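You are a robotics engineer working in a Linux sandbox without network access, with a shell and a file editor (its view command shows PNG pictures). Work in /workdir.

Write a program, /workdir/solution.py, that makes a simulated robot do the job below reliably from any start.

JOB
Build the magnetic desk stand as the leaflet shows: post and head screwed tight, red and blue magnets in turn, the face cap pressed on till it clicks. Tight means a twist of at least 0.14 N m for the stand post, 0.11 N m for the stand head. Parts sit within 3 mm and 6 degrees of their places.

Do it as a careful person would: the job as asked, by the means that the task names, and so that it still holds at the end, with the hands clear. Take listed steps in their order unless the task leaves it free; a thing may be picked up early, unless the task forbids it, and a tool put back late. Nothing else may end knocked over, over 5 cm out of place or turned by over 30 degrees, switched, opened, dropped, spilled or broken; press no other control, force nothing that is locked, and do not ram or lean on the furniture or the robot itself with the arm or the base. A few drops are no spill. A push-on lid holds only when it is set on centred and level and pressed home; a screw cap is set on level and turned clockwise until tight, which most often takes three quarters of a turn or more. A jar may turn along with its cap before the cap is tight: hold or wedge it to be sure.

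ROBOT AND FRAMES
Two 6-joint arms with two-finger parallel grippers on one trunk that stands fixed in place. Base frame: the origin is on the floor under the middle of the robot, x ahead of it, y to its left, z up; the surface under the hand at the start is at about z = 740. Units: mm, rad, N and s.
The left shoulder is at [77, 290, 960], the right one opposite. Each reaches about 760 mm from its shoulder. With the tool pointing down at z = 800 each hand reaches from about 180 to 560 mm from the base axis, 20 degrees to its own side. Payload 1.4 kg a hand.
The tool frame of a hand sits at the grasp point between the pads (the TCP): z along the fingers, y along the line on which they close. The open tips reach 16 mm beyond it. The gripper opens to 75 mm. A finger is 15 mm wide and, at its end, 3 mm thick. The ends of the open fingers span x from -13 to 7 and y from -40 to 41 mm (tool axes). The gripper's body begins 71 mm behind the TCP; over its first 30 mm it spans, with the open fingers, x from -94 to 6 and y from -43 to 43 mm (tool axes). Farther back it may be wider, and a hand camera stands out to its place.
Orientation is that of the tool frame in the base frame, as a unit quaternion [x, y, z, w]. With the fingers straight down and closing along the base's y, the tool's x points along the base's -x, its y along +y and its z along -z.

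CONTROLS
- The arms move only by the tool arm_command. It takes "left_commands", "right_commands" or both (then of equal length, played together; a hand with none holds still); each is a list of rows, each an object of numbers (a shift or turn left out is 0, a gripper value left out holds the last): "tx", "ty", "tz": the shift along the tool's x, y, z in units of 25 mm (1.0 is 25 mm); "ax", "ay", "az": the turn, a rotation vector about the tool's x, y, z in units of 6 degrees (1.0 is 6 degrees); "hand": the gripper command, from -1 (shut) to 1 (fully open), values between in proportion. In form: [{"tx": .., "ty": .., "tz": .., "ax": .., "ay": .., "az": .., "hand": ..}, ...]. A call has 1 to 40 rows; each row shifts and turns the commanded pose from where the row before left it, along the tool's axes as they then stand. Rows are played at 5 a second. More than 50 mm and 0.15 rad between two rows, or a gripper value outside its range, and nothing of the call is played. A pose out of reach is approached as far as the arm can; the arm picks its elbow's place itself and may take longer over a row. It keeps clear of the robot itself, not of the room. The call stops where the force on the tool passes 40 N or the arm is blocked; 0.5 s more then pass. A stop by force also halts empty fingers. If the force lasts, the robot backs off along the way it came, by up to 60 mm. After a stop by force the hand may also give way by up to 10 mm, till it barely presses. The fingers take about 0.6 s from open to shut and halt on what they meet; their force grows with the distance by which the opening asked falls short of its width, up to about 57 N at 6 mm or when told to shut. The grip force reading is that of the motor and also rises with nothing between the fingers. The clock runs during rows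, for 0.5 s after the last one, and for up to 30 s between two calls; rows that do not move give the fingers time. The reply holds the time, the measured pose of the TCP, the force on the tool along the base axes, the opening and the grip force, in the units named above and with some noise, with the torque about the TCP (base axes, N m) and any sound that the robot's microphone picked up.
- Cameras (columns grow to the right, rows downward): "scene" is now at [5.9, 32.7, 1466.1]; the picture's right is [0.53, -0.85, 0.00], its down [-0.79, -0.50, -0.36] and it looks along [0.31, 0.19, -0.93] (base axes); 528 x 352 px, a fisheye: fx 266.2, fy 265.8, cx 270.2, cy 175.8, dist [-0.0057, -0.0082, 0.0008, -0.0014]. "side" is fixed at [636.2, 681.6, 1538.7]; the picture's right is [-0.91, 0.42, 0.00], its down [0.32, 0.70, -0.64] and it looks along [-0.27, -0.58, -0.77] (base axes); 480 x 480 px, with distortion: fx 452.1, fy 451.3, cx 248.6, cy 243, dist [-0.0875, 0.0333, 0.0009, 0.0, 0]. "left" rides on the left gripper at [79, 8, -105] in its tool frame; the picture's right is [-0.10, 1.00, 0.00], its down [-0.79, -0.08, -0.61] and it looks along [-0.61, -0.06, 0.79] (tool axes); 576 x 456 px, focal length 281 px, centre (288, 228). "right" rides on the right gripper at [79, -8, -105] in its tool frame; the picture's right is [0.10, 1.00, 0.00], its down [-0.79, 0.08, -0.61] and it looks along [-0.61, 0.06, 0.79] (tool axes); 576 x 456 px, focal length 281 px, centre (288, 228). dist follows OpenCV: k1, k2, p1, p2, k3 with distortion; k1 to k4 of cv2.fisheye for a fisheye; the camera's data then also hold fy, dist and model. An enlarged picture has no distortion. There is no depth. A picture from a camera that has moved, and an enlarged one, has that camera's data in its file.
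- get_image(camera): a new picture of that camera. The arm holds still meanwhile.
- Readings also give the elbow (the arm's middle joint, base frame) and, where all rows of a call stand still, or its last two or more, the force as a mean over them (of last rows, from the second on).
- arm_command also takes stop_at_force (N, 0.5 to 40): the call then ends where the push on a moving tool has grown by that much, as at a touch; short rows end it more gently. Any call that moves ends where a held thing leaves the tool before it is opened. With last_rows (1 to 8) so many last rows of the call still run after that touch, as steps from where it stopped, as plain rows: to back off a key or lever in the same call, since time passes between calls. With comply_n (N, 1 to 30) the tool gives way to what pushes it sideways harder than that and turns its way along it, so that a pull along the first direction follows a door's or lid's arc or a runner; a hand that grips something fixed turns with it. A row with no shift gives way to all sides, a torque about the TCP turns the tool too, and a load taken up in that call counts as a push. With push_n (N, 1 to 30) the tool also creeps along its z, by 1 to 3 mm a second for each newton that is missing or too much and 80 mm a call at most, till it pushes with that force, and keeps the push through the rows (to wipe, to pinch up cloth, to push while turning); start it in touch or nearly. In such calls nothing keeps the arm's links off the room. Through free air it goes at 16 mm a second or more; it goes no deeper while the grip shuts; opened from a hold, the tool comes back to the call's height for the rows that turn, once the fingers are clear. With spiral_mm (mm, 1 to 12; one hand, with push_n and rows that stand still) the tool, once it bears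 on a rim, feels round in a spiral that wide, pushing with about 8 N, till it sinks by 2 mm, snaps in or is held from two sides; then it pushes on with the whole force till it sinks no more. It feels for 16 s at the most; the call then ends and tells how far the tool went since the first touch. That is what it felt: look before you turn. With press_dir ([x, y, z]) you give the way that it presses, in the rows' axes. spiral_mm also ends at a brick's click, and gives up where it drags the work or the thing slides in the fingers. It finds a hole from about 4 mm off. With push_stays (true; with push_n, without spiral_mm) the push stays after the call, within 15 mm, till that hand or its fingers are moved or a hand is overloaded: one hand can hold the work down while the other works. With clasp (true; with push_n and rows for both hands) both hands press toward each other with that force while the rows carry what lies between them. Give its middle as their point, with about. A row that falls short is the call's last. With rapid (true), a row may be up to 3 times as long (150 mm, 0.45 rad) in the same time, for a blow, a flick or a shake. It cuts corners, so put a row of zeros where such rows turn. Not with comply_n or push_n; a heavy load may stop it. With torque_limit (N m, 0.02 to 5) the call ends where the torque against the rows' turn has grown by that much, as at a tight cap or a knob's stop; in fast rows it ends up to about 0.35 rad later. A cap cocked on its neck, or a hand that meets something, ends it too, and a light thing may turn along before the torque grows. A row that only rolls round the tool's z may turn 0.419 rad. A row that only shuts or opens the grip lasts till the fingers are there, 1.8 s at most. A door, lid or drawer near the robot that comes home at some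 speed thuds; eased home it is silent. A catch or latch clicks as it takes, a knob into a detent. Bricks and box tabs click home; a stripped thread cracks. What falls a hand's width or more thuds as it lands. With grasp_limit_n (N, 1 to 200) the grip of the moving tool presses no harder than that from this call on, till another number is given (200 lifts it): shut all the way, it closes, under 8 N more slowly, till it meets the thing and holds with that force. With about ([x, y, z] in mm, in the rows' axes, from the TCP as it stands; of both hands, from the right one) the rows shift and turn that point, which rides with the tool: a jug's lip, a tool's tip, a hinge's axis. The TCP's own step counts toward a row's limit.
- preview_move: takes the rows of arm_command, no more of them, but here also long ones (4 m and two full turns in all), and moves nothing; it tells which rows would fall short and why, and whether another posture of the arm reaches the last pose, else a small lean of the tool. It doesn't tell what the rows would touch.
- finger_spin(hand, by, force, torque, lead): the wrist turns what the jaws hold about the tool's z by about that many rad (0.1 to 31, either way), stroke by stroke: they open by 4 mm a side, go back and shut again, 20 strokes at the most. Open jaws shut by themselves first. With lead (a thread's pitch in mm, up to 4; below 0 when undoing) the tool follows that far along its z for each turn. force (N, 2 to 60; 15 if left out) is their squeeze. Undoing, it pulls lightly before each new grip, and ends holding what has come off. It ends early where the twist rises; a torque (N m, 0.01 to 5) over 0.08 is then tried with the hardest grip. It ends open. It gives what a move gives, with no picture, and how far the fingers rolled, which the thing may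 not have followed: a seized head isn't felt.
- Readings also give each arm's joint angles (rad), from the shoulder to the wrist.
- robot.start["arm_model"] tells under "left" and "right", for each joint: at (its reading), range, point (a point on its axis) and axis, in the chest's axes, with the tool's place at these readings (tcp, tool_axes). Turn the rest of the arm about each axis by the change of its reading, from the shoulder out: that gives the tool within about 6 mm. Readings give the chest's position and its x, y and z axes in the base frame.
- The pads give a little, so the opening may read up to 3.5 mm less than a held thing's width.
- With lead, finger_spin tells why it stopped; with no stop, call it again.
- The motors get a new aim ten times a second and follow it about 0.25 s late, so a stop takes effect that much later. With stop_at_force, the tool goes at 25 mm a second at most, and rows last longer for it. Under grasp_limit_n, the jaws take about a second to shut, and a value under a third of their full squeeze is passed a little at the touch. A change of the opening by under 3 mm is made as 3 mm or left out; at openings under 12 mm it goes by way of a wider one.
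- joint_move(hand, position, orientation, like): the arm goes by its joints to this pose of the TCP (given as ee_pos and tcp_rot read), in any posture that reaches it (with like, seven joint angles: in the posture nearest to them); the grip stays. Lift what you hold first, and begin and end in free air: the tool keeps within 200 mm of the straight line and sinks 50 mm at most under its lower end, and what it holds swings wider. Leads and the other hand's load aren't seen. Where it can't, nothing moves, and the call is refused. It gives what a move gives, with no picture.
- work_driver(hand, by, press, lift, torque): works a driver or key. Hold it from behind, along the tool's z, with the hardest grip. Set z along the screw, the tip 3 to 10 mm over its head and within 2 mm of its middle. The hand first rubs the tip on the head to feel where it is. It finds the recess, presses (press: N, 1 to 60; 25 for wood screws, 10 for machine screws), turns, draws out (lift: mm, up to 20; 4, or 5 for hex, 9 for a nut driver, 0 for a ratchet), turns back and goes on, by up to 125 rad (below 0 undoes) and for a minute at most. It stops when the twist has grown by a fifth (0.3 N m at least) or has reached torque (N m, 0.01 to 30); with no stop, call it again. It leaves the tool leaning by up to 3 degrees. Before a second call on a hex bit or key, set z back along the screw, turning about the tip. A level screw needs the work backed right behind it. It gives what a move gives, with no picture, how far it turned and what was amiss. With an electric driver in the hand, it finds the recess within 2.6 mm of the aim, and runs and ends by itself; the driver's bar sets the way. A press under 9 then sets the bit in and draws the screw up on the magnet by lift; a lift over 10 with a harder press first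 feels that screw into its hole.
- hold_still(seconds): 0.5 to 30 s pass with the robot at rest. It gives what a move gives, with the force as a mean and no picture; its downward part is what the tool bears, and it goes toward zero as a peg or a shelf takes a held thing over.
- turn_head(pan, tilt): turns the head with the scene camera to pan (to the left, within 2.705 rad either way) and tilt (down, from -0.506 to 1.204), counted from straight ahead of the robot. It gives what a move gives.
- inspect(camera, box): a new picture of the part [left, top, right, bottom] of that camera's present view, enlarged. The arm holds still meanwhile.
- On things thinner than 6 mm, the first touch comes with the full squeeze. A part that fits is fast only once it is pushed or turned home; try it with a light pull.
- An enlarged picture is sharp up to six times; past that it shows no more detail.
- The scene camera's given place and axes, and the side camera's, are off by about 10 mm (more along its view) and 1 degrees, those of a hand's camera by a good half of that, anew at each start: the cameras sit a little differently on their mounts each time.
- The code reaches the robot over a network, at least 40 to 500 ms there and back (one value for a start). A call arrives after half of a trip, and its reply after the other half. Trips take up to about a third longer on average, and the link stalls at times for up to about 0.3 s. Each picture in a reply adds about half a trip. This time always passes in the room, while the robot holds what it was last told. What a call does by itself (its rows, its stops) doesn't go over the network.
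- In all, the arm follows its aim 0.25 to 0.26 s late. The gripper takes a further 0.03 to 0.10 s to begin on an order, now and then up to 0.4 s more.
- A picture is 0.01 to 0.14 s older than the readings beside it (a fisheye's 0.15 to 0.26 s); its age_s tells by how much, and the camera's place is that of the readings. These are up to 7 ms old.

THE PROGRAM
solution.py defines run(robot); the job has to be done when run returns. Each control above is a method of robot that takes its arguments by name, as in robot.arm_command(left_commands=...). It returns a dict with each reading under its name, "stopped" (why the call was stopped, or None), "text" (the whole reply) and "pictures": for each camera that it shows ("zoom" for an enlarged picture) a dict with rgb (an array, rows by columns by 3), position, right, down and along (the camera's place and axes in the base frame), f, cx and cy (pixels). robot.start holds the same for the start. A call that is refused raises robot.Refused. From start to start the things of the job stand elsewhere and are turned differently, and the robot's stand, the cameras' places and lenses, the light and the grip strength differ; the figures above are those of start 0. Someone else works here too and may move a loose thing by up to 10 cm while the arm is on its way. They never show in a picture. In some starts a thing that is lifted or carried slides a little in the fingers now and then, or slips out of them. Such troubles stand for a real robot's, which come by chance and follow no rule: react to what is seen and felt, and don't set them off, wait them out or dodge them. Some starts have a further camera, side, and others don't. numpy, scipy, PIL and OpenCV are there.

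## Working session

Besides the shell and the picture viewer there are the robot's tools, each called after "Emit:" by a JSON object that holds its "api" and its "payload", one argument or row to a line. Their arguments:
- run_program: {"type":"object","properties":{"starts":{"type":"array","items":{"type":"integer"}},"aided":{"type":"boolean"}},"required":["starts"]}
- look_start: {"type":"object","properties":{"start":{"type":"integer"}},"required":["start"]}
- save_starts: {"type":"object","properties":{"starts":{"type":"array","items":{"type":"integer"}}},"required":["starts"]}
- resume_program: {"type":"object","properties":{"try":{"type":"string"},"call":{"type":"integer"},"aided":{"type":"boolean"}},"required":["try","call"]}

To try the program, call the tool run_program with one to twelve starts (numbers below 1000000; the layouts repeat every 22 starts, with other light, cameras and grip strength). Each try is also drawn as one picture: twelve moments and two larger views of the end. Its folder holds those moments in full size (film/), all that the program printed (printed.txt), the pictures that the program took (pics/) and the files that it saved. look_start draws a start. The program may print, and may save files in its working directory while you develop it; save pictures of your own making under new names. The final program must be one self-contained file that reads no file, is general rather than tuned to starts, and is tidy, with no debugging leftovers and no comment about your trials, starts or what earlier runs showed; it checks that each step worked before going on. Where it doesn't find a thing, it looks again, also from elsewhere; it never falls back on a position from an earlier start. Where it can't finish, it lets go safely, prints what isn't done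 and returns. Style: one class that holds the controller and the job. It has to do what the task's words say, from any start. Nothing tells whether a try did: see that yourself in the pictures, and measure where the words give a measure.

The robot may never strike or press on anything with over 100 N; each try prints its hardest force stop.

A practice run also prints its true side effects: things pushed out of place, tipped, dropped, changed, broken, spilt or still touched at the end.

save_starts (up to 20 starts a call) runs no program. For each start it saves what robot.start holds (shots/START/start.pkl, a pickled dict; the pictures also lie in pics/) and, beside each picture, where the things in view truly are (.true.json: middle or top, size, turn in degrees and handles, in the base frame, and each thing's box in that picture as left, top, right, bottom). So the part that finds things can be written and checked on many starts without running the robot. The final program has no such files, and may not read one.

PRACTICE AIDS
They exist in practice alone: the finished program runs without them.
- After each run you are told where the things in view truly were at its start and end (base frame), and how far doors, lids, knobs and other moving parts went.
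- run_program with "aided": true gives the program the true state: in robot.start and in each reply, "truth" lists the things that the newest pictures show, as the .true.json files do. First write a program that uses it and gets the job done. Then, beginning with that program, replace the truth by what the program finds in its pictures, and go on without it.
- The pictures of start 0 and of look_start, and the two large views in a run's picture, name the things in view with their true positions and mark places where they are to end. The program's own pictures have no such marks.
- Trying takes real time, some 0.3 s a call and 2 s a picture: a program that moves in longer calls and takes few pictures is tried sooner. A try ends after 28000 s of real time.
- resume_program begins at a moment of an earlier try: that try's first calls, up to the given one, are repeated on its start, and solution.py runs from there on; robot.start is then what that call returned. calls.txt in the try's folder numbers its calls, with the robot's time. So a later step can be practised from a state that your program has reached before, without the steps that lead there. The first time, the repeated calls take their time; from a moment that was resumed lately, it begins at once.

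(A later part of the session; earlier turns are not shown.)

```bash
cd /workdir && cat src/00_head.py src/10_geom.py src/15_parts.py src/20_arm.py
```

```text
"""Builds the magnetic desk stand with two soft arms, steered by their hand cameras."""
import collections
import functools
import itertools
import math

import cv2
import numpy as np
from scipy.optimize import least_squares
from scipy.spatial import ConvexHull
from scipy.spatial.transform import Rotation

Trouble = RuntimeError      # a step did not work out

DEG = math.pi / 180
UP = np.array([0.0, 0.0, 1.0])

# The arm (mm, rad). Joints: base, shoulder, elbow, wrist pitch, wrist swing, roll.
SIDE = {"left": 1, "right": -1}
UPPER_ARM, FOREARM, WRIST, TOOL = 264.0, (245.0, 60.0), 73.6, np.array([44.0, 0.0, 166.75])
JOINT_LOW = np.array([-2.0, -1.0, 0.45, -1.5, -1.45, -2.03])
JOINT_HIGH = np.array([2.0, 1.9, 2.75, 1.5, 1.45, 2.03])
DEAD_BAND = np.array([0.25, 1.27, 0.97, 0.72, 0.74, 0.78]) * DEG    # how far friction keeps a joint behind its aim
DROOP = np.array([0, 0.27, 0.22, 0, 0, 0]) * DEG                    # how far weight pulls it past its aim
SCATTER = np.array([0.2, 0.4, 0.45, 0.4, 0.2, 0.25]) * DEG          # how much the place where it sticks varies
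AIM_DOUBT = np.diag(np.r_[2, 2, 2, np.array([0.3] * 3 + [0.1] * 6) * DEG] ** 2)
KICK = np.array([1.0, 1.9, 2.0, 1.3, 1.1, 1.3]) * DEG               # the shortest pulse of the aim that moves it
KICK_GAIN = np.array([0.4, 0.8, 0.8, 0.42, 0.32, 0.35])
ALL_JOINTS = np.ones(6, bool)
ELBOW_STILL = np.array([1, 1, 0, 1, 1, 1], bool)
WRIST_JOINTS = np.array([0, 0, 0, 1, 1, 1], bool)
SHOULDER = np.array([0, 1, 0, 0, 0, 0], bool)
STIFFNESS = np.array([80.0, 80.0, 80.0, 10.0, 10.0, 10.0])        # N m / rad
ARM_SPREAD = np.r_[12, 12, 7, np.array([0.8, 0.8, 2, 3, 3, 4, 3, 4, 0.7, 0.7, 0.7]) * DEG,
                   2.5, 1.5, 2.5, np.array([0.6, 0.6, 0.6]) * DEG]

SIGHTING = (0.8, 0.8, 0.5, 0.15, 0.15, 0.2)                          # what play in the joints adds (mm, degrees)
EDGE_WEIGHT = 0.25        # worth of one edge point, in 1 / px^2

# The bench (mm).
TABLE, MAT = 740.0, 752.0
PALLET = (150.0, 350.0)   # half sizes
PEGS = ((75, 135, 0), (75, -135, 0))
STOCK = {"foot": 1, "cover": 1, "head": 1, "cap": 1, "ballast": 2, "post": 1, "ring": 1, "red": 3, "blue": 3}
DECKS = {"foot": (50, 8.2), "cover": (50, 13), "head": (29.5, 23)}   # what can carry a thing: its radius and height

# Colours in Lab: the hues (degrees) between which each lies, and its least chroma.
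COLOURS = {"mat": (160, 215, 13), "red": (5, 45, 26), "ring": (48, 95, 30), "blue": (262, 305, 20)}
CLEAR_SHARE = {"foot": 0.65, "cover": 0.58, "head": 0.65, "cap": 0.62, "ballast": 0.85, "post": 0.55}

# How a part is held: its width, the fingertips' height over its bottom, the play on each side, the squeeze (N).
Grip = collections.namedtuple("Grip", "width height play squeeze")
GRIPS = {"ballast": Grip(54, 6, 7, 40), "cover": Grip(25, 15.5, 8, 40), "ring": Grip(24, 2.5, 7, 30),
         "post": Grip(20, 45, 8, 40), "head": Grip(59, 9, 7, 40), "red": Grip(12, 5, 5, 25),
         "blue": Grip(12, 5, 5, 25), "cap": Grip(59, 4, 7, 25)}

HEAD_RIM = 16.7           # the height at which the pads meet the head

# What is screwed: the fingertips' height on it, its height on its guide when home, and the twist (N m) to give it.
Screw = collections.namedtuple("Screw", "height home twist")
SCREWS = {"post": Screw(45, 44.3, 0.22), "head": Screw(6, 84.3, 0.18)}
LEAD = 1.25               # mm a turn

LEANS = {"red": (0, 12, 24), "blue": (0, 12, 24), "ring": (0, 15, 30, 45), "ballast": (0, 15, 30)}   # rights itself from
TIPS = np.array([1.5, 0, 14])   # the point between the fingertips, in the tool frame

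# A way to move a part: the hand, its pitch and yaw on the part, and its yaw and the part's lean at the goal.
Way = collections.namedtuple("Way", "cost part pose hand pitch yaw final lean", defaults=[None] * 6)
AWKWARD = 45

# The order of the leaflet: each part's kind, the part that guides it, and the height over that part's bottom at which
# it comes to rest. Over that rest: where it is clear of all, where it is lined up, and where it may catch on an edge.
Step = collections.namedtuple("Step", "kind guide height clear hover edges")
STEPS = ([Step("ballast", "foot", 3.6, 9, 10, [4.4])] * 2 +
         [Step("cover", "foot", 9.4, 47, 41, [35, 24]), Step("ring", "foot", 34.3, 22, 26, [20, 9]),
          Step("post", "foot", 50, 6, 11, [5]), Step("head", "post", 90, 6, 11, [5])] +
         [Step("red", "head", 19, 12, 10, [4])] * 3 + [Step("blue", "head", 19, 12, 10, [4])] * 3 +
         [Step("cap", "head", 22, 9, 13, [2])])

# ---------------------------------------------------------------- geometry

def unit(v):
    v = np.asarray(v, float)
    return v / (np.linalg.norm(v, axis=-1, keepdims=True) + 1e-12)


def rot_x(a):
    c, s = math.cos(a), math.sin(a)
    return np.array([[1, 0, 0], [0, c, -s], [0, s, c]])


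def rot_y(a):
    c, s = math.cos(a), math.sin(a)
    return np.array([[c, 0, s], [0, 1, 0], [-s, 0, c]])


def rot_z(a):
    c, s = math.cos(a), math.sin(a)
    return np.array([[c, -s, 0], [s, c, 0], [0, 0, 1]])


def rot_exp(w):
    return cv2.Rodrigues(np.asarray(w, float).reshape(3, 1))[0]


def rot_log(R):
    axis = np.array([R[2, 1] - R[1, 2], R[0, 2] - R[2, 0], R[1, 0] - R[0, 1]]) / 2
    sine = math.sqrt(axis @ axis)
    cosine = (R[0, 0] + R[1, 1] + R[2, 2] - 1) / 2
    if cosine < -0.99:
        return Rotation.from_matrix(R).as_rotvec()
    return axis * (math.atan2(sine, cosine) / sine if sine > 1e-12 else 1.0)


def rot_between(a, b):
    """The shortest turn that takes direction a to direction b."""
    a, b = unit(a), unit(b)
    axis = np.cross(a, b)
    return rot_exp(unit(axis) * math.atan2(np.linalg.norm(axis), a @ b))


def frame(p=(0, 0, 0), R=None):
    T = np.eye(4)
    T[:3, 3] = p
    if R is not None:
        T[:3, :3] = R
    return T


def inverse(T):
    return frame(-T[:3, :3].T @ T[:3, 3], T[:3, :3].T)


def apply(T, points):
    return np.asarray(points, float) @ T[:3, :3].T + T[:3, 3]


def nudged(T, xi):
    """T shifted by xi[:3] and turned by xi[3:], both along its own axes."""
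    return T @ frame(xi[:3], rot_exp(xi[3:]))


def offset(A, B):
    """The xi with nudged(A, xi) == B."""
    D = inverse(A) @ B
    return np.r_[D[:3, 3], rot_log(D[:3, :3])]


def shifted(T, d):
    return frame(T[:3, 3] + d, T[:3, :3])


def turned(T, R, about):
    return frame(about + R @ (T[:3, 3] - about), R @ T[:3, :3])


def heading(v):
    return math.atan2(v[1], v[0])


def wrap(a, period=2 * math.pi):
    return (a + period / 2) % period - period / 2


def tilt_of(T):
    return math.acos(min(1.0, max(-1.0, T[2, 2])))


# ---------------------------------------------------------------- shapes and their edges

def prism(r, z0, z1, x=0.0, y=0.0):
    """An upright cylinder as half-spaces n.p <= d."""
    a = np.arange(24) * math.pi / 12
    n = np.c_[np.cos(a), np.sin(a), 0 * a]
    return np.r_[np.c_[n, 0.985 * r - 0.1 + n @ (x, y, 0)], [[0, 0, 1, z1 - 0.1], [0, 0, -1, -z0 - 0.1]]]


def hull(points):
    planes = np.unique(ConvexHull(points).equations.round(6), axis=0)
    return planes * (1, 1, 1, -1)


def corners(lo, hi):
    return np.array(list(itertools.product(*zip(lo, hi))), float)


def rectangle(a, b, z, x=0.0):
    c = [(x - a, -b, z), (x + a, -b, z), (x + a, b, z), (x - a, b, z)]
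    return [(c[i], c[(i + 1) % 4]) for i in range(4)]


def placed(solids, T):
    out = []
    for s in solids:
        n = s[:, :3] @ T[:3, :3].T
        out.append(np.c_[n, s[:, 3] + n @ T[:3, 3]])
    return out


def joined(pieces):
    """One shape of several, each given with its pose."""
    return dict(pieces=pieces, exact=True, solids=[s for piece, T in pieces for s in placed(piece["solids"], T)])


def hidden(points, eye, solids):
    """Which points have one of the convex solids between them and the eye."""
    out = np.zeros(len(points), bool)
    for s in solids:
        room = s[:, 3] - points @ s[:, :3].T
        rate = (eye - points) @ s[:, :3].T
        t = room / np.where(np.abs(rate) < 1e-9, 1e-9, rate)
        enter = np.maximum(np.where(rate < 0, t, -np.inf).max(1), 0)
        leave = np.minimum(np.where(rate >= 0, t, np.inf).min(1), 1)
        out |= leave > enter
    return out


def outline(shape, eye, step):
    """Points and tangents of a shape's edges as seen from eye (all in the shape's axes)."""
    points, tangents = [], []
    for piece, T in shape.get("pieces", ()):
        own_points, own_tangents = outline(piece, apply(inverse(T), eye), step)
        points.append(apply(T, own_points))
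        tangents.append(own_tangents @ T[:3, :3].T)
    for x, y, z, r, half in shape.get("circles", ()):
        n = int(np.clip(2 * math.pi * r / step, 16, 120))
        a = heading(eye) + (np.arange(n) + 0.5) * 2 * math.pi / n
        a = a[half * (np.cos(a - heading(eye)) - r / math.hypot(eye[0], eye[1], 1)) >= 0]
        points.append(np.c_[x + r * np.cos(a), y + r * np.sin(a), z + 0 * a])
        tangents.append(np.c_[-np.sin(a), np.cos(a), 0 * a])
    lines = list(shape.get("lines", ()))
    for r, z0, z1 in shape.get("walls", ()):
        far = math.hypot(eye[0], eye[1])
        if far > 1.2 * r:
            for side in (-1, 1):
                a = heading(eye) + side * math.acos(r / far)
                lines.append(((r * math.cos(a), r * math.sin(a), z0), (r * math.cos(a), r * math.sin(a), z1)))
    for a, b in lines:
        a, b = np.array(a, float), np.array(b, float)
        n = int(np.clip(np.linalg.norm(b - a) / step, 2, 40))
        points.append(a + np.outer((np.arange(n) + 0.5) / n, b - a))
        tangents.append(np.tile(unit(b - a), (n, 1)))
    return np.vstack(points), np.vstack(tangents)


def project(view, points):
    q = (np.asarray(points, float) - view["pose"][:3, 3]) @ view["pose"][:3, :3]
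    return q[..., :2] / np.maximum(q[..., 2:], 1e-3) * view["f"] + view["centre"]


def sight(view, pixels):
    """Unit rays through pixels, in the base frame."""
    d = (np.asarray(pixels, float) - view["centre"]) / view["f"]
    return unit(np.concatenate([d, np.ones(d.shape[:-1] + (1,))], -1) @ view["pose"][:3, :3].T)


def on_level(view, pixels, z):
    eye, d = view["pose"][:3, 3], sight(view, pixels)
    return eye + d * ((z - eye[2]) / np.minimum(d[..., 2:], -1e-3))


def make_view(picture, pose):
    lab = cv2.cvtColor(picture["rgb"].astype(np.float32) / 255, cv2.COLOR_RGB2Lab)
    lab = cv2.GaussianBlur(lab, (0, 0), 0.9)
    grain = float(np.median(np.linalg.norm(lab[:, 2:] - lab[:, :-2], axis=2))) / 2
    return {"rgb": picture["rgb"], "lab": lab, "grain": max(grain, 0.12), "pose": pose, "f": picture["f"],
            "centre": np.array([picture["cx"], picture["cy"]]) - 0.5, "screens": []}


def seen_edges(view, shape, T, spacing=5.0):
    """The edge points of a shape at pose T that the view should show, with their normals in the picture."""
    eye = view["pose"][:3, 3]
    own_eye = apply(inverse(T), eye)
    points, tangents = outline(shape, own_eye, spacing * np.linalg.norm(own_eye) / view["f"])
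    world = apply(T, points)
    px = project(view, world)
    along = project(view, apply(T, points + 0.1 * tangents)) - px
    height, width = view["lab"].shape[:2]
    keep = (px > 4).all(1) & (px < (width - 5, height - 5)).all(1)
    keep &= ~hidden(points, own_eye, shape.get("solids", ())) & ~hidden(world, eye, view["screens"])
    along = unit(along[keep])
    return points[keep], px[keep], np.c_[-along[:, 1], along[:, 0]]


def probe_edges(view, px, normals, reach):
    """For each point, the step along its normal to the likeliest edge, and how clear that edge is (0 to 1)."""
    s = np.arange(-math.ceil(reach) - 2, math.ceil(reach) + 3, dtype=np.float32)
    along = np.c_[normals[:, 1], -normals[:, 0]]
    profile = 0
    for side in (-1.5, 0, 1.5):
        grid = ((px + side * along)[:, None] + normals[:, None] * s[:, None]).astype(np.float32)
        profile = profile + cv2.remap(view["lab"], grid, None, cv2.INTER_LINEAR, borderMode=cv2.BORDER_REPLICATE)
    slope = np.linalg.norm(profile[:, 2:] - profile[:, :-2], axis=2) / 6
    before, mid, after = slope[:, :-2], slope[:, 1:-1], slope[:, 2:]
    peak = (mid >= before) & (mid > after)
    at = s[2:-2] + 0.5 * (before - after) / np.minimum(before - 2 * mid + after, -1e-6) * peak
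    clear = peak * mid ** 2 / (mid ** 2 + (4 * view["grain"]) ** 2)
    best = np.argmax(clear * mid ** 0.3 * np.exp(-(at / reach) ** 2), axis=1)
    rows = np.arange(len(px))
    return at[rows, best], clear[rows, best]


def edge_rates(view, T, points, normals):
    """Where a shape's points show, and how far they move along their normals as the shape is nudged."""
    C = inverse(view["pose"]) @ T
    q = apply(C, points)
    flat = q[:, :2] / q[:, 2:]
    push = np.c_[normals, -(normals * flat).sum(1)] * view["f"] / q[:, 2:] @ C[:3, :3]
    return flat * view["f"] + view["centre"], np.c_[push, np.cross(points, push)]


def fit_shape(view, shape, T, prior, reaches=(10, 6, 4, 2.5, 2)):
    """Pull a shape's edges onto the picture's edges.

    prior is (pose, information) about the shape's own axes. Returns the pose, the information that the picture
    alone gives, and the share of the edges that were found. Rounded edges make a part look a little larger or
    smaller, and so nearer or farther, than it is; the fit allows for that."""
    depth = np.r_[(T[:3, 3] - view["pose"][:3, 3]) @ T[:3, :3], 0, 0, 0] * (0.003 if shape.get("exact") else 0.01)
    loose = loosened(prior[1], np.outer(depth, depth))
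    for reach in reaches:
        points, px, normals = seen_edges(view, shape, T)
        if len(points) < 12:
            return T, np.zeros((6, 6)), 0.0
        step, clear = probe_edges(view, px, normals, reach)
        goal = px + normals * step[:, None]
        for _ in range(3):
            px, J = edge_rates(view, T, points, normals)
            miss = ((goal - px) * normals).sum(1)
            weight = clear / (1 + (miss / (0.3 * reach)) ** 2) ** 2 * EDGE_WEIGHT
            info = J.T @ (J * weight[:, None])
            T = nudged(T, np.linalg.solve(info + loose, J.T @ (weight * miss) + loose @ offset(T, prior[0])))
    share = float(np.sum(clear * np.exp(-(miss / 1.5) ** 2))) / max(len(miss), 24)
    return nudged(T, depth * (depth @ loose @ offset(T, prior[0]))), loosened(info, np.outer(depth, depth)), share


def loosened(info, variance):
    return np.linalg.inv(np.linalg.inv(info + spread(*[300] * 6)) + variance)


def grown(image, radius):
    return cv2.dilate(image, cv2.getStructuringElement(cv2.MORPH_ELLIPSE, (2 * int(radius) + 1,) * 2))


def edge_maps(view, slack):
    """For 12 directions, how clear an edge across that direction lies within slack pixels."""
    if "edges" not in view:
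        gx, gy = (cv2.Sobel(view["lab"], cv2.CV_32F, i, 1 - i, scale=1 / 8) for i in (1, 0))
        xx, xy, yy = (gx * gx).sum(2), (gx * gy).sum(2), (gy * gy).sum(2)
        view["edges"] = []
        for a in np.arange(12) * math.pi / 12:
            c, s = math.cos(a), math.sin(a)
            across = np.maximum(c * c * xx + 2 * c * s * xy + s * s * yy, 0)
            power = np.maximum(np.sqrt(across) - 2 * np.sqrt(np.maximum(xx + yy - across, 0)), 0)
            power = cv2.GaussianBlur(power, (0, 0), 1.0) ** 2
            view["edges"].append(power / (power + (3 * view["grain"]) ** 2))
    if view.get("slack") != slack:
        view["slack"] = slack
        view["maps"] = np.stack([cv2.GaussianBlur(grown(m, slack), (0, 0), 0.5 * slack) for m in view["edges"]])
    return view["maps"]


def best_shifts(view, maps, shape, poses, shifts, apart, count):
    """Try each pose at each shift; returns for each pose the best few (score, pose, shift), apart pixels apart."""
    height, width = maps.shape[1:]
    found = []
    for T in poses:
        points, _, normals = seen_edges(view, shape, T, spacing=9.0)
        if len(points) < 8:
            continue
        pick = np.linspace(0, len(points) - 1, min(len(points), 70)).astype(int)
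        bins = np.round(np.arctan2(normals[pick, 1], normals[pick, 0]) * 12 / math.pi).astype(int) % 12
        px = np.round(project(view, apply(T, points[pick]) + shifts[:, None])).astype(int)
        score = maps[bins, px[..., 1].clip(0, height - 1), px[..., 0].clip(0, width - 1)].mean(1)
        middle = px.mean(1)
        for _ in range(count):
            i = int(np.argmax(score))
            found.append((score[i], T, shifts[i]))
            score[np.linalg.norm(middle - middle[i], axis=1) < apart] = -1
    return found


def scan_shape(view, shape, poses, shifts, slack, count):
    """The best few (pose, shift) of all poses at all shifts."""
    found = best_shifts(view, edge_maps(view, slack), shape, poses, shifts, 3 * slack, count)
    return [(T, shift) for _, T, shift in sorted(found, key=lambda f: -f[0])[:count]]


def find_shape(view, shape, poses, doubt, info, deep=0, slack=None):
    """Search for a shape within doubt mm of some poses, across the line of sight, and fit it with info as prior."""
    to_it = poses[0][:3, 3] - view["pose"][:3, 3]
    pixel = np.linalg.norm(to_it) / view["f"]
    slack = slack or int(np.clip(doubt / pixel / 20, 3, 7))
    shifts = lattice((doubt, doubt, deep), (slack * pixel, slack * pixel, max(deep / 2, 1))) @ rot_between(UP, -to_it).T
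    guesses = [(poses[0], np.zeros(3))] + scan_shape(view, shape, poses, shifts, slack, 4)
    reaches = (3 * slack, 2 * slack, min(5, 2 * slack), min(3.5, 2 * slack), 2.5, 2)
    return max((fit_shape(view, shape, shifted(T, shift), (T, info), reaches) for T, shift in guesses),
               key=lambda fit: fit[2])


def spread(*sigmas):
    """An information matrix from six spreads: three in mm, three in degrees."""
    return np.diag(np.r_[sigmas[:3], np.radians(sigmas[3:])] ** -2.0)


def lattice(half, step):
    """Shifts on a grid of the given half-widths and steps along x, y and z."""
    axes = [np.arange(-int(h / s), int(h / s) + 1) * s for h, s in zip(half, np.broadcast_to(step, 3))]
    return np.stack(np.meshgrid(*axes), -1).reshape(-1, 3)


# ---------------------------------------------------------------- the parts and the gripper

def turned_shape(rims, walls, body, near=(), far=(), holes=(), lines=(), exact=False):
    """A round part: its rims (z, r), some of which show only on the near or the far side, the walls whose
    sides show (r, z0, z1), its bulk (r, z0, z1) and its holes (x, y, z, r)."""
    circles = [(0, 0, z, r, half) for half, group in ((0, rims), (1, near), (-1, far)) for z, r in group]
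    return dict(circles=circles + [(*hole, 0) for hole in holes], walls=walls, lines=lines, exact=exact,
                solids=[prism(*b) for b in body])


POCKETS = [(18.12 * math.cos(a), 18.12 * math.sin(a)) for a in np.arange(6) * math.pi / 3]
MAGNET = turned_shape([(12, 5.2), (11.15, 6), (0.75, 6), (0, 5.2)], [(6, 1, 11)], [(6, 0.9, 11), (5, 0, 12)])
SHAPES = {
    "foot": turned_shape([(8.2, 50), (0, 50), (18.2, 8.9), (8.2, 8.9), (54.3, 3)], [(4, 18, 52), (8.9, 8, 18)],
                         [(50, 0, 8), (8.9, 8, 18), (4, 18, 52.5)],
                         lines=rectangle(10.75, 27.75, 8.2, 23) + rectangle(10.75, 27.75, 8.2, -23), exact=True),
    "ballast": dict(lines=rectangle(9.5, 26.7, 14.9) + rectangle(9.8, 26.8, 0.4),
                    solids=[hull(corners((-9.7, -26.7, 0), (9.7, 26.7, 14.3)))]),
    "cover": turned_shape([(0, 50), (24.6, 12.5), (13, 12.5), (24.6, 5.1)], [(12.5, 13, 24)],
                          [(50, 0.2, 10), (48.8, 9, 12.6), (12.3, 12, 24.3)], near=[(13, 48.8)], far=[(12.65, 49.45)]),
    "ring": turned_shape([(10, 11.33), (9.33, 12), (0.67, 12), (9.33, 4.57)], [(12, 1, 9)], [(12, 0.7, 9.3)]),
    "post": turned_shape([(84.3, 9.8), (0, 10), (94.6, 3)], [(10, 0, 83), (4, 85, 92)],
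                         [(10, 0.2, 83.8), (3.9, 83, 93.3)]),
    "head": turned_shape([(23, 26.5), (19.05, 29.5), (19.05, 26.5), (14.45, 29.5), (0, 10)], [],
                         [(26.5, 19.3, 22.9), (29.5, 14.7, 18.8), (10, 0, 15)],
                         holes=[(x, y, 23, 6.48) for x, y in POCKETS], exact=True),
    "red": MAGNET,
    "blue": MAGNET,
    "cap": turned_shape([(0, 29.5)], [(29.5, 0, 13)], [(29.5, 0.2, 13), (26.5, 0, 15.7)],
                        near=[(12, 29.5), (14.9, 26.8)], far=[(16, 26.8), (14.7, 29.4)]),
}
MAT_SHAPE = dict(lines=rectangle(PALLET[0] - 4, PALLET[1] - 4, 0), exact=True)
LEAFLET = dict(lines=[((0, -210, 3), (0, 210, 3))] + [((0, y, 3), (45, y, 65)) for y in (-210, 210)])
LEAFLET_BULK = np.array([(x, y, z) for y in (-215, 215) for x, z in ((-4, 0), (-4, 5), (185, 270), (250, 0))], float)


def finger_point(width, side, x, z, depth=1.0):
    """A point of a finger in the tool frame; depth runs from its pad (0) to its back (1)."""
    thickness = 2.9 + 0.178 * (16 - z) + 0.25 * min(max(-14 - z, 0), 35)
    return x, side * (width / 2 + depth * thickness), z


def finger_back(z):
    return -4 - 0.886 * (16 - z)


def finger_shape(width):
    """The edges of both fingertips that the hand's camera sees against the mat."""
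    lines = []
    for side in (-1, 1):
        ends = (((7, 15.3, 1), (7, -12, 1)), ((7, 16.25, 0.27), (7, 16.25, 0.9)), ((7, 16, 0), (-4, 16, 0)),
                ((-4, 16, 0), (finger_back(0), 0, 0)))
        lines += [[finger_point(width, side, *end) for end in pair] for pair in ends]
    return dict(lines=lines, exact=True)


def finger_solids(width):
    return [hull([finger_point(width - 0.6, side, x, z, depth) for z in zs for x in (7.3, finger_back(z) - 0.3)
                  for depth in (0, 1.2)]) for side in (-1, 1) for zs in ((16.5, -14), (-14, -71))]


@functools.lru_cache(maxsize=None)
def gripper_balls(width):
    """Balls (x, y, z, r) in the tool frame that cover the fingers, the gripper's body and its camera."""
    balls = []
    for z, step, r in [(z, 3, 0) for z in (16, 13, 10, 7, 4)] + [(z, 7, 1) for z in (0, -6, -12, -20)] + \
                      [(z, 14, 4) for z in (-32, -45, -58)]:
        for x in np.linspace(7, finger_back(z), int((7 - finger_back(z)) / step) + 2):
            balls += [(*finger_point(width, side, x, z, depth), r) for side in (-1, 1) for depth in (0, 1)]
    balls += [(*p, 12) for p in lattice((45, 36, 18), 18 - 1e-6) + (-42, 0, -99)]
    balls += [(x, y, z, 16) for x, z in ((82, -108), (55, -116), (28, -120), (0, -124)) for y in (-8, 8)]
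    balls += [(-TOOL[0], 0, z, 33) for z in (-120, -145, -170, -195)]
    return np.array(balls)


@functools.lru_cache(maxsize=None)
def part_balls(kind):
    points, _ = outline(SHAPES[kind], np.array([500.0, 0, 0]), 8)
    return np.c_[points, np.zeros(len(points))]


def moved_balls(T, balls):
    return np.c_[apply(T, balls[:, :3]), balls[:, 3]]


def gaps(balls, solids):
    """The least room between some balls and each of some convex solids; above 30 mm it is only an estimate."""
    points = np.ascontiguousarray(balls[:, :3].T)
    low, high = (balls[:, :3] - balls[:, 3:]).min(0), (balls[:, :3] + balls[:, 3:]).max(0)
    rough = [(s[:, :3] @ (low + high) / 2 - np.abs(s[:, :3]) @ (high - low) / 2 - s[:, 3]).max() for s in solids]
    return np.array([far if far > 30 else ((s[:, :3] @ points - s[:, 3:]).max(0) - balls[:, 3]).min()
                     for s, far in zip(solids, rough)])


def clearance(balls, solids):
    return gaps(balls, solids).min(initial=1e3)


def part_points(kind, T):
    return apply(T, part_balls(kind)[:, :3])


def grip_pose(kind, yaw, pitch, height=None):
    """Where the tool holds a part, in the part's axes."""
    R, height = tool_axes(yaw, pitch), GRIPS[kind].height if height is None else height
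    lowest = min((R @ (x, 0, 16))[2] for x in (-4, 7))
    x, y, _ = R @ (1.5 + 3.5 * pitch, 0, 16)
    ahead = (HEAD_RIM - height - 2) * math.tan(pitch - 20 * DEG) if kind == "head" else 0
    return frame(rot_z(yaw) @ (ahead, 0, height - lowest) - (x, y, 0), R)


def tipped(kind, pose, yaw, lean):
    """A part standing at pose, tipped over its lower edge about the line on which a grip at yaw closes."""
    edge = rot_z(yaw) @ (np.sign(lean) * part_balls(kind)[:, 0].max(), 0, 0)
    return pose @ turned(np.eye(4), rot_z(yaw) @ rot_y(lean) @ rot_z(-yaw), edge)


def namings(kind, pose):
    """A part that looks the same upside down has two poses. Returns those that are not head down."""
    poses = [pose]
    if kind in ("ballast", "ring", "red", "blue"):
        poses.append(turned(pose, rot_exp(pose[:3, 1] * math.pi), middle_of(kind, pose)))
    return [T for T in poses if T[2, 2] > -0.5]


def like(kind, pose, old):
    """Of the poses that describe the same lie of a part, the one nearest to old."""
    pose = max(namings(kind, pose) or [pose], key=lambda T: T[:3, 2] @ old[:3, 2])
    period = {"ballast": math.pi, "head": math.pi / 3}.get(kind, 1e-6)
    turn = heading((pose[:3, :3].T @ rot_between(old[:3, 2], pose[:3, 2]) @ old[:3, :3])[:, 0])
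    return pose @ frame(R=rot_z(turn - wrap(turn, period)))

# ---------------------------------------------------------------- the arm

BODY = [hull(corners((-300, -700, 0), (172, 700, 865))), prism(80, 0, 1005, 51, 300), prism(80, 0, 1005, 51, -300)]


def arm_base(hand):
    return np.array([60.0, 300.0 * SIDE[hand], 960.0])


def chain(hand, a):
    """The tool pose and the six joint axes (points, directions) at joint angles a."""
    base = arm_base(hand)
    R0 = rot_z(a[0])
    shoulder = base + 20 * R0[:, 0]
    elbow = shoulder + R0 @ rot_y(a[1]) @ (0, 0, UPPER_ARM)
    wrist = elbow + R0 @ rot_y(a[1] + a[2]) @ (-FOREARM[1], 0, FOREARM[0])
    R3 = R0 @ rot_y(a[1] + a[2] + a[3])
    knuckle = wrist + WRIST * R3[:, 2]
    R = R3 @ rot_x(-a[4]) @ rot_z(a[5])
    points = np.array([base, shoulder, elbow, wrist, knuckle, knuckle])
    axes = np.array([R0[:, 2], R0[:, 1], R0[:, 1], R0[:, 1], -R3[:, 0], R[:, 2]])
    return frame(knuckle + R @ TOOL, R), points, axes


def forward(hand, a):
    return chain(hand, a)[0]


def jacobian(hand, a, point=None):
    """How a point on the tool shifts (mm) and the tool turns (rad) with each joint."""
    T, points, axes = chain(hand, a)
    return np.r_[np.cross(axes, (T[:3, 3] if point is None else point) - points).T, axes.T]


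def backward(hand, T):
    """The joint angles for tool pose T; where the arm is too short, they stretch it."""
    R = T[:3, :3]
    w = T[:3, 3] - R @ TOOL - arm_base(hand)
    a0 = heading(w)
    local = rot_z(-a0) @ R
    a4 = math.asin(np.clip(local[1, 2], -1, 1))
    pitch = math.atan2(local[0, 2], local[2, 2]) % (2 * math.pi)
    a5 = heading((rot_y(pitch) @ rot_x(-a4)).T @ local[:, 0])
    out = math.hypot(w[0], w[1]) - 20 - WRIST * math.sin(pitch)
    up = w[2] - WRIST * math.cos(pitch)
    fore = math.hypot(*FOREARM)
    c = (out * out + up * up - UPPER_ARM ** 2 - fore ** 2) / (2 * UPPER_ARM * fore)
    c = min(max(c, -1.0), 1.0)
    bend = math.acos(c)
    a1 = math.atan2(out, up) - math.atan2(fore * math.sin(bend), UPPER_ARM + fore * c)
    a2 = bend + math.atan2(FOREARM[1], FOREARM[0])
    return np.array([a0, a1, a2, pitch - a1 - a2, a4, a5])


def levers(a):
    """How far out the wrist is from the shoulder, the elbow and the wrist's pitch joint."""
    forearm = FOREARM[0] * math.sin(a[1] + a[2]) - FOREARM[1] * math.cos(a[1] + a[2])
    return np.cumsum([WRIST * math.sin(a[1] + a[2] + a[3]), forearm, UPPER_ARM * math.sin(a[1])])[::-1]


def sag(a, x):
    """How far the arm's own weight bends each joint beyond its reading."""
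    return np.r_[0, x[11:14] * levers(a) / 500, 0, 0]


def burden(a):
    """By what factor the arm's own weight changes each joint's friction."""
    return np.r_[1, 0.24 + abs(levers(a)[0]) / 500, 1, 1, 1, 1]


def arm_balls(hand, a, width):
    """Balls in the tool frame that cover the gripper, the wrist and the forearm."""
    T, points, axes = chain(hand, a)
    balls = [(*(points[4] + out * axes[4]), 36) for out in (45, 72)]
    balls += [(*p, 42) for p in np.linspace(points[3], points[2], 6)]
    return np.r_[gripper_balls(round(width)), moved_balls(inverse(T), np.array(balls))]


def body_room(hand, a, width):
    """The room between the gripper and the robot's own body, of which the robot keeps it clear."""
    return clearance(moved_balls(forward(hand, a), gripper_balls(round(width))), BODY)


def true_pose(hand, a, x):
    """The tool pose at read angles a, given the arm's errors x: base, joint zeros, sag and hand."""
    T = forward(hand, a + x[5:11] + sag(a, x))
    return nudged(shifted(turned(T, rot_exp((x[3], x[4], 0)), arm_base(hand)), x[:3]), x[14:20])


def tool_axes(yaw, pitch):
    """The tool with its pads closing level, facing along yaw, its tips leaning forward by pitch."""
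    return rot_z(yaw) @ np.diag([-1.0, 1.0, -1.0]) @ rot_y(-pitch)
```

```bash
cd /workdir && cat src/30_ctrl.py
```

```text
class DeskStandJob:
    def __init__(self, robot):
        self.robot = robot
        self.now = robot.start
        self.aim = {hand: self.angles(hand) for hand in SIDE}
        self.lag = {hand: DEAD_BAND.copy() for hand in SIDE}
        self.doubt = {hand: AIM_DOUBT.copy() for hand in SIDE}
        self.kick = {hand: np.array([KICK, KICK]) for hand in SIDE}
        self.errors = {hand: np.zeros(len(ARM_SPREAD)) for hand in SIDE}
        self.sightings = {hand: [] for hand in SIDE}
        self.lens = {hand: inverse(self.read_pose(hand)) @ self.given_pose(robot.start["pictures"][hand])
                     for hand in SIDE}
        self.optics = {name: (p["f"], np.array(p["rgb"].shape[1::-1], float)) for name, p in robot.start["pictures"].items()}
        self.out = set(SIDE)        # the hands that are not parked
        self.held = None            # the part in a hand; its "grasp" is its pose in the tool frame
        self.parts = []             # each with its "kind", its "pose" and whether it is "built" in
        self.foot = None
        self.pallet = None
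        self.leaflet = None
        self.bench = []             # the solids of the table, the pallet and the leaflet

    # ------------------------------------------------------------ readings

    def read_pose(self, hand):
        return frame(self.now[hand + "_ee_pos"], Rotation.from_quat(self.now[hand + "_tcp_rot"]).as_matrix())

    @staticmethod
    def given_pose(picture):
        u, _, v = np.linalg.svd(np.array([picture["right"], picture["down"], picture["along"]], float).T)
        return frame(picture["position"], u @ v)

    def angles(self, hand):
        """The joint angles, made finer with the tool's pose, since all readings are rounded."""
        q, s = self.now[hand + "_joint angles"], SIDE[hand]
        a = np.array([-s * q[0], q[1], q[3], q[4], s * (q[5] - math.pi / 2), -s * q[6]])
        T, read = forward(hand, a), self.read_pose(hand)
        weight = np.r_[[1 / 0.08] * 3, [1 / 0.001] * 3]
        J = jacobian(hand, a) * weight[:, None]
        miss = np.r_[read[:3, 3] - T[:3, 3], rot_log(read[:3, :3] @ T[:3, :3].T)] * weight
        return a + np.linalg.solve(J.T @ J + np.eye(6) / 0.0006 ** 2, J.T @ miss)

    def tool(self, hand, a=None):
        return true_pose(hand, self.angles(hand) if a is None else a, self.errors[hand])

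    def opening(self, hand):
        return self.now[hand + "_gripper_width"]

    # ------------------------------------------------------------ joint angles for a pose

    def solve(self, hand, T):
        """The angles to be read when the tool truly stands at T. They may lie beyond the joints' ranges."""
        x = self.errors[hand]
        bare = T @ inverse(nudged(np.eye(4), x[14:20]))
        a = backward(hand, turned(shifted(bare, -x[:3]), rot_exp((-x[3], -x[4], 0)), arm_base(hand)))
        return a - x[5:11] - sag(a - x[5:11], x)

    @staticmethod
    def within_reach(hand, a, margin, width=75):
        """Whether the arm can take these angles, and rise a little from there with its elbow still."""
        return (np.all(a > JOINT_LOW + margin) and np.all(a < JOINT_HIGH - margin) and
                all(body_room(hand, a + rise * np.array([0, -1, 0, 0.6, 0, 0]), width) > 0 for rise in (0, 0.2)))

    def above(self, hand, T, point, height):
        """Angles that hold a point of the tool above where T has it, with the elbow already as at T."""
        a = np.clip(self.solve(hand, T), JOINT_LOW, JOINT_HIGH)
        return self.solve_with(hand, shifted(T, height * UP), point, ELBOW_STILL, a)

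    def solve_with(self, hand, T, point, free, a=None, slide=False):
        """Angles near a that put a point of the tool where T has it, and the rest near T, by the free joints.

        With slide, the shoulder is to do the last part of the way later."""
        a = self.angles(hand) if a is None else a.copy()
        start = a.copy()
        moving = free | (SHOULDER & slide)
        weight = np.r_[10, 10, 10, 150, 150, 150]
        for _ in range(4):
            now = self.tool(hand, a)
            here = apply(now, point)
            miss = np.r_[apply(T, point) - here, rot_log(T[:3, :3] @ now[:3, :3].T)]
            J = jacobian(hand, a + self.errors[hand][5:11], here)[:, moving]
            a[moving] += np.linalg.lstsq(J * weight[:, None], miss * weight, rcond=None)[0]
        return np.clip(np.where(free, a, start), JOINT_LOW, JOINT_HIGH)

    # ------------------------------------------------------------ moving

    def play(self, hand, aims, width=None, rest=0, **options):
        """Lead the motors through a list of joint aims, one row each unless a step is too long."""
        rows, last = [], self.aim[hand]
        for aim in aims:
            for n in itertools.count(1):
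                poses = [forward(hand, last + (aim - last) * k / n) for k in range(n + 1)]
                steps = np.array([offset(A, B) for A, B in zip(poses, poses[1:])])
                if np.linalg.norm(steps[:, :3], axis=1).max() < 45 and np.linalg.norm(steps[:, 3:], axis=1).max() < 0.14:
                    break
            rows += [dict(zip(("tx", "ty", "tz", "ax", "ay", "az"), map(float, np.r_[s[:3] / 25, s[3:] / (6 * DEG)])))
                     for s in steps]
            last = aim
        rows += [{"tx": 0.0} for _ in range(rest)]
        if width is not None:
            rows[0]["hand"] = float(np.clip(width / 37.55 - 1, -1, 1))
        self.aim[hand] = last
        for first in range(0, len(rows), 40):
            self.now = self.robot.arm_command(**{hand + "_commands": rows[first:first + 40]}, **options)
            if self.now["stopped"] or "out of reach" in self.now["text"]:
                self.aim[hand] = self.angles(hand)
                self.doubt[hand] = 4 * AIM_DOUBT
                raise Trouble("the arm did not get there: " + (self.now["stopped"] or "out of reach"))

    def steer(self, hand, goal, free=ALL_JOINTS, pace=30.0, width=None, touching=False):
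        """Take the free joints to goal. Friction keeps each behind its aim, so aim ahead by that lag."""
        start = self.angles(hand)
        step = np.where(free & (np.abs(goal - start) > 0.2 * DEAD_BAND), goal - start, 0)
        rows = math.ceil(max(np.abs(step * (450, 450, 400, 300, 250, 250)).max() / pace, 1))
        path, still = np.linspace(start, start + step, rows + 1), self.slack(hand)
        self.play(hand, [np.where(step == 0, still, self.lead(hand, a, np.sign(step))) for a in path], width, rest=3)
        moved = self.angles(hand) - start
        if not touching and np.abs(moved).max() > 2 * DEG:
            self.note_lag(hand, np.sign(step) * (moved * np.sign(step) > 2 * DEG))

    def lead(self, hand, a, way):
        """The aim at which the joints, moving that way, come to angles a."""
        return a + way * self.lag[hand] * burden(a) - DROOP

    def note_lag(self, hand, way):
        """The motors' aim cannot be read. Correct it and the joints' lags by where a free move has ended."""
        a, moved, doubt = self.angles(hand), way != 0, self.doubt[hand] + AIM_DOUBT / 500
        rates = np.linalg.inv(jacobian(hand, self.aim[hand], np.array([400.0, 0, 850])))
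        H = np.c_[rates, -np.diag(way * burden(a))][moved]
        expected = H @ doubt @ H.T + np.diag(SCATTER[moved] ** 2)
        limit = 2 * np.sqrt(np.diag(expected))
        gain = doubt @ H.T @ np.linalg.inv(expected)
        change = gain @ np.clip((self.lead(hand, a, way) - self.aim[hand])[moved], -limit, limit)
        self.aim[hand] = self.aim[hand] + rates @ change[:6]
        self.lag[hand] += change[6:]
        self.doubt[hand] = doubt - gain @ H @ doubt

    def slack(self, hand):
        """The aims at which the joints stay where they are and push nothing."""
        return np.r_[self.aim[hand][0], (self.angles(hand) - DROOP)[1:]]

    def trim(self, hand, T, point, within=0.3, rise=None):
        """Line a point of the tool up with T by short pulses, which move a sticking joint less than a steady pull.

        The height is set to within rise mm; without rise the point is put on the shoulder's arc through its goal."""
        free = WRIST_JOINTS | (SHOULDER & (rise is not None))
        enough = np.array([1, (rise or 1) / 450, 1, within / 240, within / 170, 0.6 * DEG])
        for _ in range(12):
            start = self.angles(hand)
            step = self.solve_with(hand, T, point, free) - start
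            if abs(step[1]) < enough[1]:
                step = self.solve_with(hand, shifted(T, self.height_over(hand, T, point) * UP * free[1]), point,
                                       WRIST_JOINTS, slide=True) - start
            way = np.sign(step) * (np.abs(step) > enough)
            if not way.any():
                return True
            want = np.minimum(np.abs(step), np.where(SHOULDER, 0.5, 1) * DEG)
            rest, side = self.slack(hand), ((way > 0).astype(int), np.arange(6))
            self.play(hand, [rest + way * burden(start) * (self.kick[hand][side] + want / KICK_GAIN), rest], rest=2)
            short = np.abs(way) * want - way * (self.angles(hand) - start)
            self.kick[hand][side] = np.clip(self.kick[hand][side] + 0.45 * short / KICK_GAIN, 0.4 * KICK, 2 * KICK)
        return False

    def height_over(self, hand, T, point):
        return (apply(self.tool(hand), point) - apply(T, point))[2]

    def glide(self, hand, T, point, pace=8.0, touching=False):
        """A short move up or down with the elbow kept still."""
        self.steer(hand, self.solve_with(hand, T, point, ELBOW_STILL), ELBOW_STILL, pace, touching=touching)

    def sink(self, hand, depth):
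        """Lower the tool by the shoulder alone, so that the other joints stay as they were trimmed."""
        a = self.angles(hand)
        self.steer(hand, a - SHOULDER * depth / jacobian(hand, a)[2, 1], SHOULDER, 3, touching=True)

    def set_jaws(self, hand, width, squeeze=200):
        self.play(hand, [self.slack(hand)], width, rest=6 if width == 0 else 3, grasp_limit_n=squeeze)

    # ------------------------------------------------------------ room to move

    def obstacles(self, but=()):
        solids = list(self.bench)
        for part in self.parts:
            if part is not self.held and not any(part is p for p in but):
                solids += placed(SHAPES[part["kind"]]["solids"], part["pose"])
        return solids

    def travel(self, hand, goal, width=None):
        """Go to far joint angles, over whatever is in the way and no higher."""
        for other in self.out - {hand}:
            self.park(other)
        self.out.add(hand)
        load = moved_balls(self.held["grasp"], part_balls(self.held["kind"])) if self.held else np.zeros((0, 4))
        solids, start, widest = self.obstacles(), self.angles(hand), max(width or 0, self.opening(hand))

        def room(a):
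            balls = moved_balls(self.tool(hand, a), np.r_[arm_balls(hand, a, widest), load])
            return min(clearance(balls, solids), body_room(hand, a, widest) + 10)

        def raised(a, z):
            for _ in range(60):
                lack = z - self.tool(hand, a)[2, 3]
                if lack < 2:
                    break
                joint = 1 if body_room(hand, a, widest) > 30 and a[1] > -0.4 or a[2] < 1.2 else 2
                a = np.clip(a + min(lack / 400, 0.04) * (np.eye(6)[3] - np.eye(6)[joint]), JOINT_LOW, JOINT_HIGH - 0.06)
            return a

        def shortfall(a, b, least):
            return least - min(room(c) for c in np.linspace(a, b, int(np.abs(b - a).max() / 0.04) + 2))

        ways, level = [], max(self.tool(hand, a)[2, 3] for a in (start, goal))
        for z in level + np.arange(0, 300, 15):
            up, over = raised(start, z), raised(goal, z)
            ways.append((max(shortfall(up, over, 15), shortfall(start, up, min(room(start) - 4, 8)),
                             shortfall(over, goal, min(room(goal) - 4, 8))), up, over))
            if ways[-1][0] < 0:
                break
        _, up, over = min(ways, key=lambda way: way[0])
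        pace = 25 if self.held else 40
        for a, b in ((start, up), (up, over), (over, goal)):
            if np.abs(b - a).max() > 0.3 * DEG:
                self.steer(hand, b, pace=pace, width=width if b is not up else None)

    def park(self, hand):
        others, self.out = self.out - {hand}, {hand}
        self.travel(hand, backward(hand, frame((208, 476 * SIDE[hand], 980), tool_axes(SIDE[hand] * 50 * DEG, 0))))
        self.out = others

    # ------------------------------------------------------------ cameras

    def zoom(self, camera, box):
        return self.robot.inspect(camera=camera, box=[int(round(b)) for b in box])["pictures"]["zoom"]

    def look(self, hand, points, margin):
        """An enlarged view of some points, with margin mm around them, through the hand's camera."""
        f, size = self.optics[hand]
        camera = {"pose": self.tool(hand) @ self.lens[hand], "f": f, "centre": size / 2}
        px = project(camera, points)
        pad = margin * f / np.linalg.norm(np.mean(points, 0) - camera["pose"][:3, 3])
        low, high = np.clip(px.min(0) - pad, 0, size), np.clip(px.max(0) + pad, 0, size)
        half = size / 2 * np.clip(((high - low) / size).max(), 1 / 6, 1)
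        middle = np.clip((low + high) / 2, half, size - half)
        view = make_view(self.zoom(hand, np.r_[middle - half, middle + half]), self.tool(hand) @ self.lens[hand])
        view["hand"], view["angles"] = hand, self.angles(hand)
        return view

    def screened(self, view, *but):
        """The view, knowing what hides what: the fingers and all parts but those named."""
        view["screens"] = []
        if "hand" in view:
            tool = self.tool(view["hand"])
            view["screens"] += placed(finger_solids(self.opening(view["hand"])), tool)
        for part in self.parts:
            if not any(part is p for p in but):
                pose = tool @ part["grasp"] if part is self.held else part["pose"]
                view["screens"] += placed(SHAPES[part["kind"]]["solids"], pose)
        return view

    # ------------------------------------------------------------ calibration

    def learn(self, view, seen, info, known, doubt):
        """Correct the arm's errors with a part that was seen at one pose and is known to be at another."""
        hand = view["hand"]
        weight = loosened(info, np.linalg.inv(spread(*doubt)))
        in_tool = inverse(self.tool(hand, view["angles"])) @ seen
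        self.sightings[hand].append((view["angles"], in_tool, known, np.linalg.cholesky(weight).T))

        def misses(y):
            out = [W @ offset(known, true_pose(hand, a, y * ARM_SPREAD) @ rel) for a, rel, known, W in self.sightings[hand]]
            return np.concatenate([m / (1 + m @ m / 20) ** 0.25 for m in out] + [y])

        self.errors[hand] = ARM_SPREAD * least_squares(misses, self.errors[hand] / ARM_SPREAD, method="lm", ftol=1e-3).x
        view["pose"] = self.tool(hand) @ self.lens[hand]
        return self.tool(hand) @ in_tool

    def stance(self, hand, point, distance, swing, pitch):
        """Angles at which the hand's camera looks at a point from that far, or None."""
        yaw = heading(point - arm_base(hand)) + swing
        for more in np.arange(0, 30, 5) * DEG:
            camera = frame(R=tool_axes(yaw, pitch + more)) @ self.lens[hand]
            T = frame(point - camera[:3, 3] - distance * camera[:3, 2], tool_axes(yaw, pitch + more))
            for _ in range(12):
                balls = moved_balls(T, arm_balls(hand, self.solve(hand, T), 60))
                if clearance(balls, self.obstacles()) > (25 if self.sightings[hand] else 50):
                    break
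                T = shifted(T, 10 * UP)
            if self.within_reach(hand, self.solve(hand, T), 0.15):
                return self.solve(hand, T)
        return None

    def free_spots(self, hand, radius):
        """Places on the mat with the room around each, those handy for the hand first."""
        spots = apply(self.pallet, lattice((PALLET[0] - radius - 8, PALLET[1] - radius - 8, 0), 20))
        apart = [np.linalg.norm((spots[:, None] - part_points(p["kind"], p["pose"]))[..., :2], axis=2).min(1)
                 for p in self.parts if p is not self.held]
        apart.append(np.hypot(*(spots - self.foot["pose"][:3, 3])[:, :2].T) - 50)
        apart += [np.hypot(*(spots - apply(self.pallet, peg))[:, :2].T) - 5 for peg in PEGS]
        room = np.min(apart, 0) - radius
        reach = np.hypot(*(spots - arm_base(hand))[:, :2].T)
        order = np.argsort(np.abs(reach - 400) / 10 - np.minimum(room, 45))
        return [spots[i] for i in order if room[i] > 15]

    def find_fingers(self, hand):
        """Find where the camera sits on its gripper, from the fingertips seen against the mat."""
        for spot in self.free_spots(hand, 40)[::5][:5]:
            a = self.stance(hand, spot, 230, 0, 0)
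            if a is None:
                continue
            self.travel(hand, a, width=56)
            self.set_jaws(hand, 56)
            tool, shape = self.tool(hand), finger_shape(self.opening(hand))
            view = self.look(hand, apply(tool, np.vstack(shape["lines"])), 12)
            T, _, share = find_shape(view, shape, [tool], 16, spread(6, 6, 6, 0.6, 0.6, 0.6), deep=12)
            if share > 0.8:
                self.lens[hand] = inverse(T) @ view["pose"]
                return
        raise Trouble("the %s camera does not show its fingertips" % hand)

    def calibrate(self, hand):
        """Learn how the arm's true pose differs from its readings, by looking at the foot from several sides."""
        if self.sightings[hand]:
            return
        self.find_fingers(hand)
        self.sight_stand(hand)

    def sight_stand(self, hand):
        foot, known = self.foot, self.foot["pose"]
        points = part_points("foot", known)
        for distance, swing, pitch, doubt in ((270, 0, 5, 60), (220, 0, 15, 15), (210, 35, 25, 15), (210, -35, 25, 15),
                                              (330, 15, -5, 10), (180, 0, 32, 8), (190, -10, 0, 8), (200, -75, 10, 10), (200, 75, 10, 10)):
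            a = self.stance(hand, known[:3, 3] + 15 * UP, distance, swing * DEG, pitch * DEG)
            if a is None:
                continue
            self.travel(hand, a, width=75)
            doubt = doubt if self.sightings[hand] else 60
            view = self.screened(self.look(hand, points, doubt), foot)
            seen, info, share = find_shape(view, SHAPES["foot"], [known], doubt, spread(doubt, doubt, doubt, 5, 5, 5),
                                           deep=doubt / 3)
            if share > 0.4:
                self.learn(view, seen, info, known, SIGHTING)
        if len(self.sightings[hand]) < 4:
            self.sightings[hand] = []
            raise Trouble("the %s camera does not show the foot" % hand)
```

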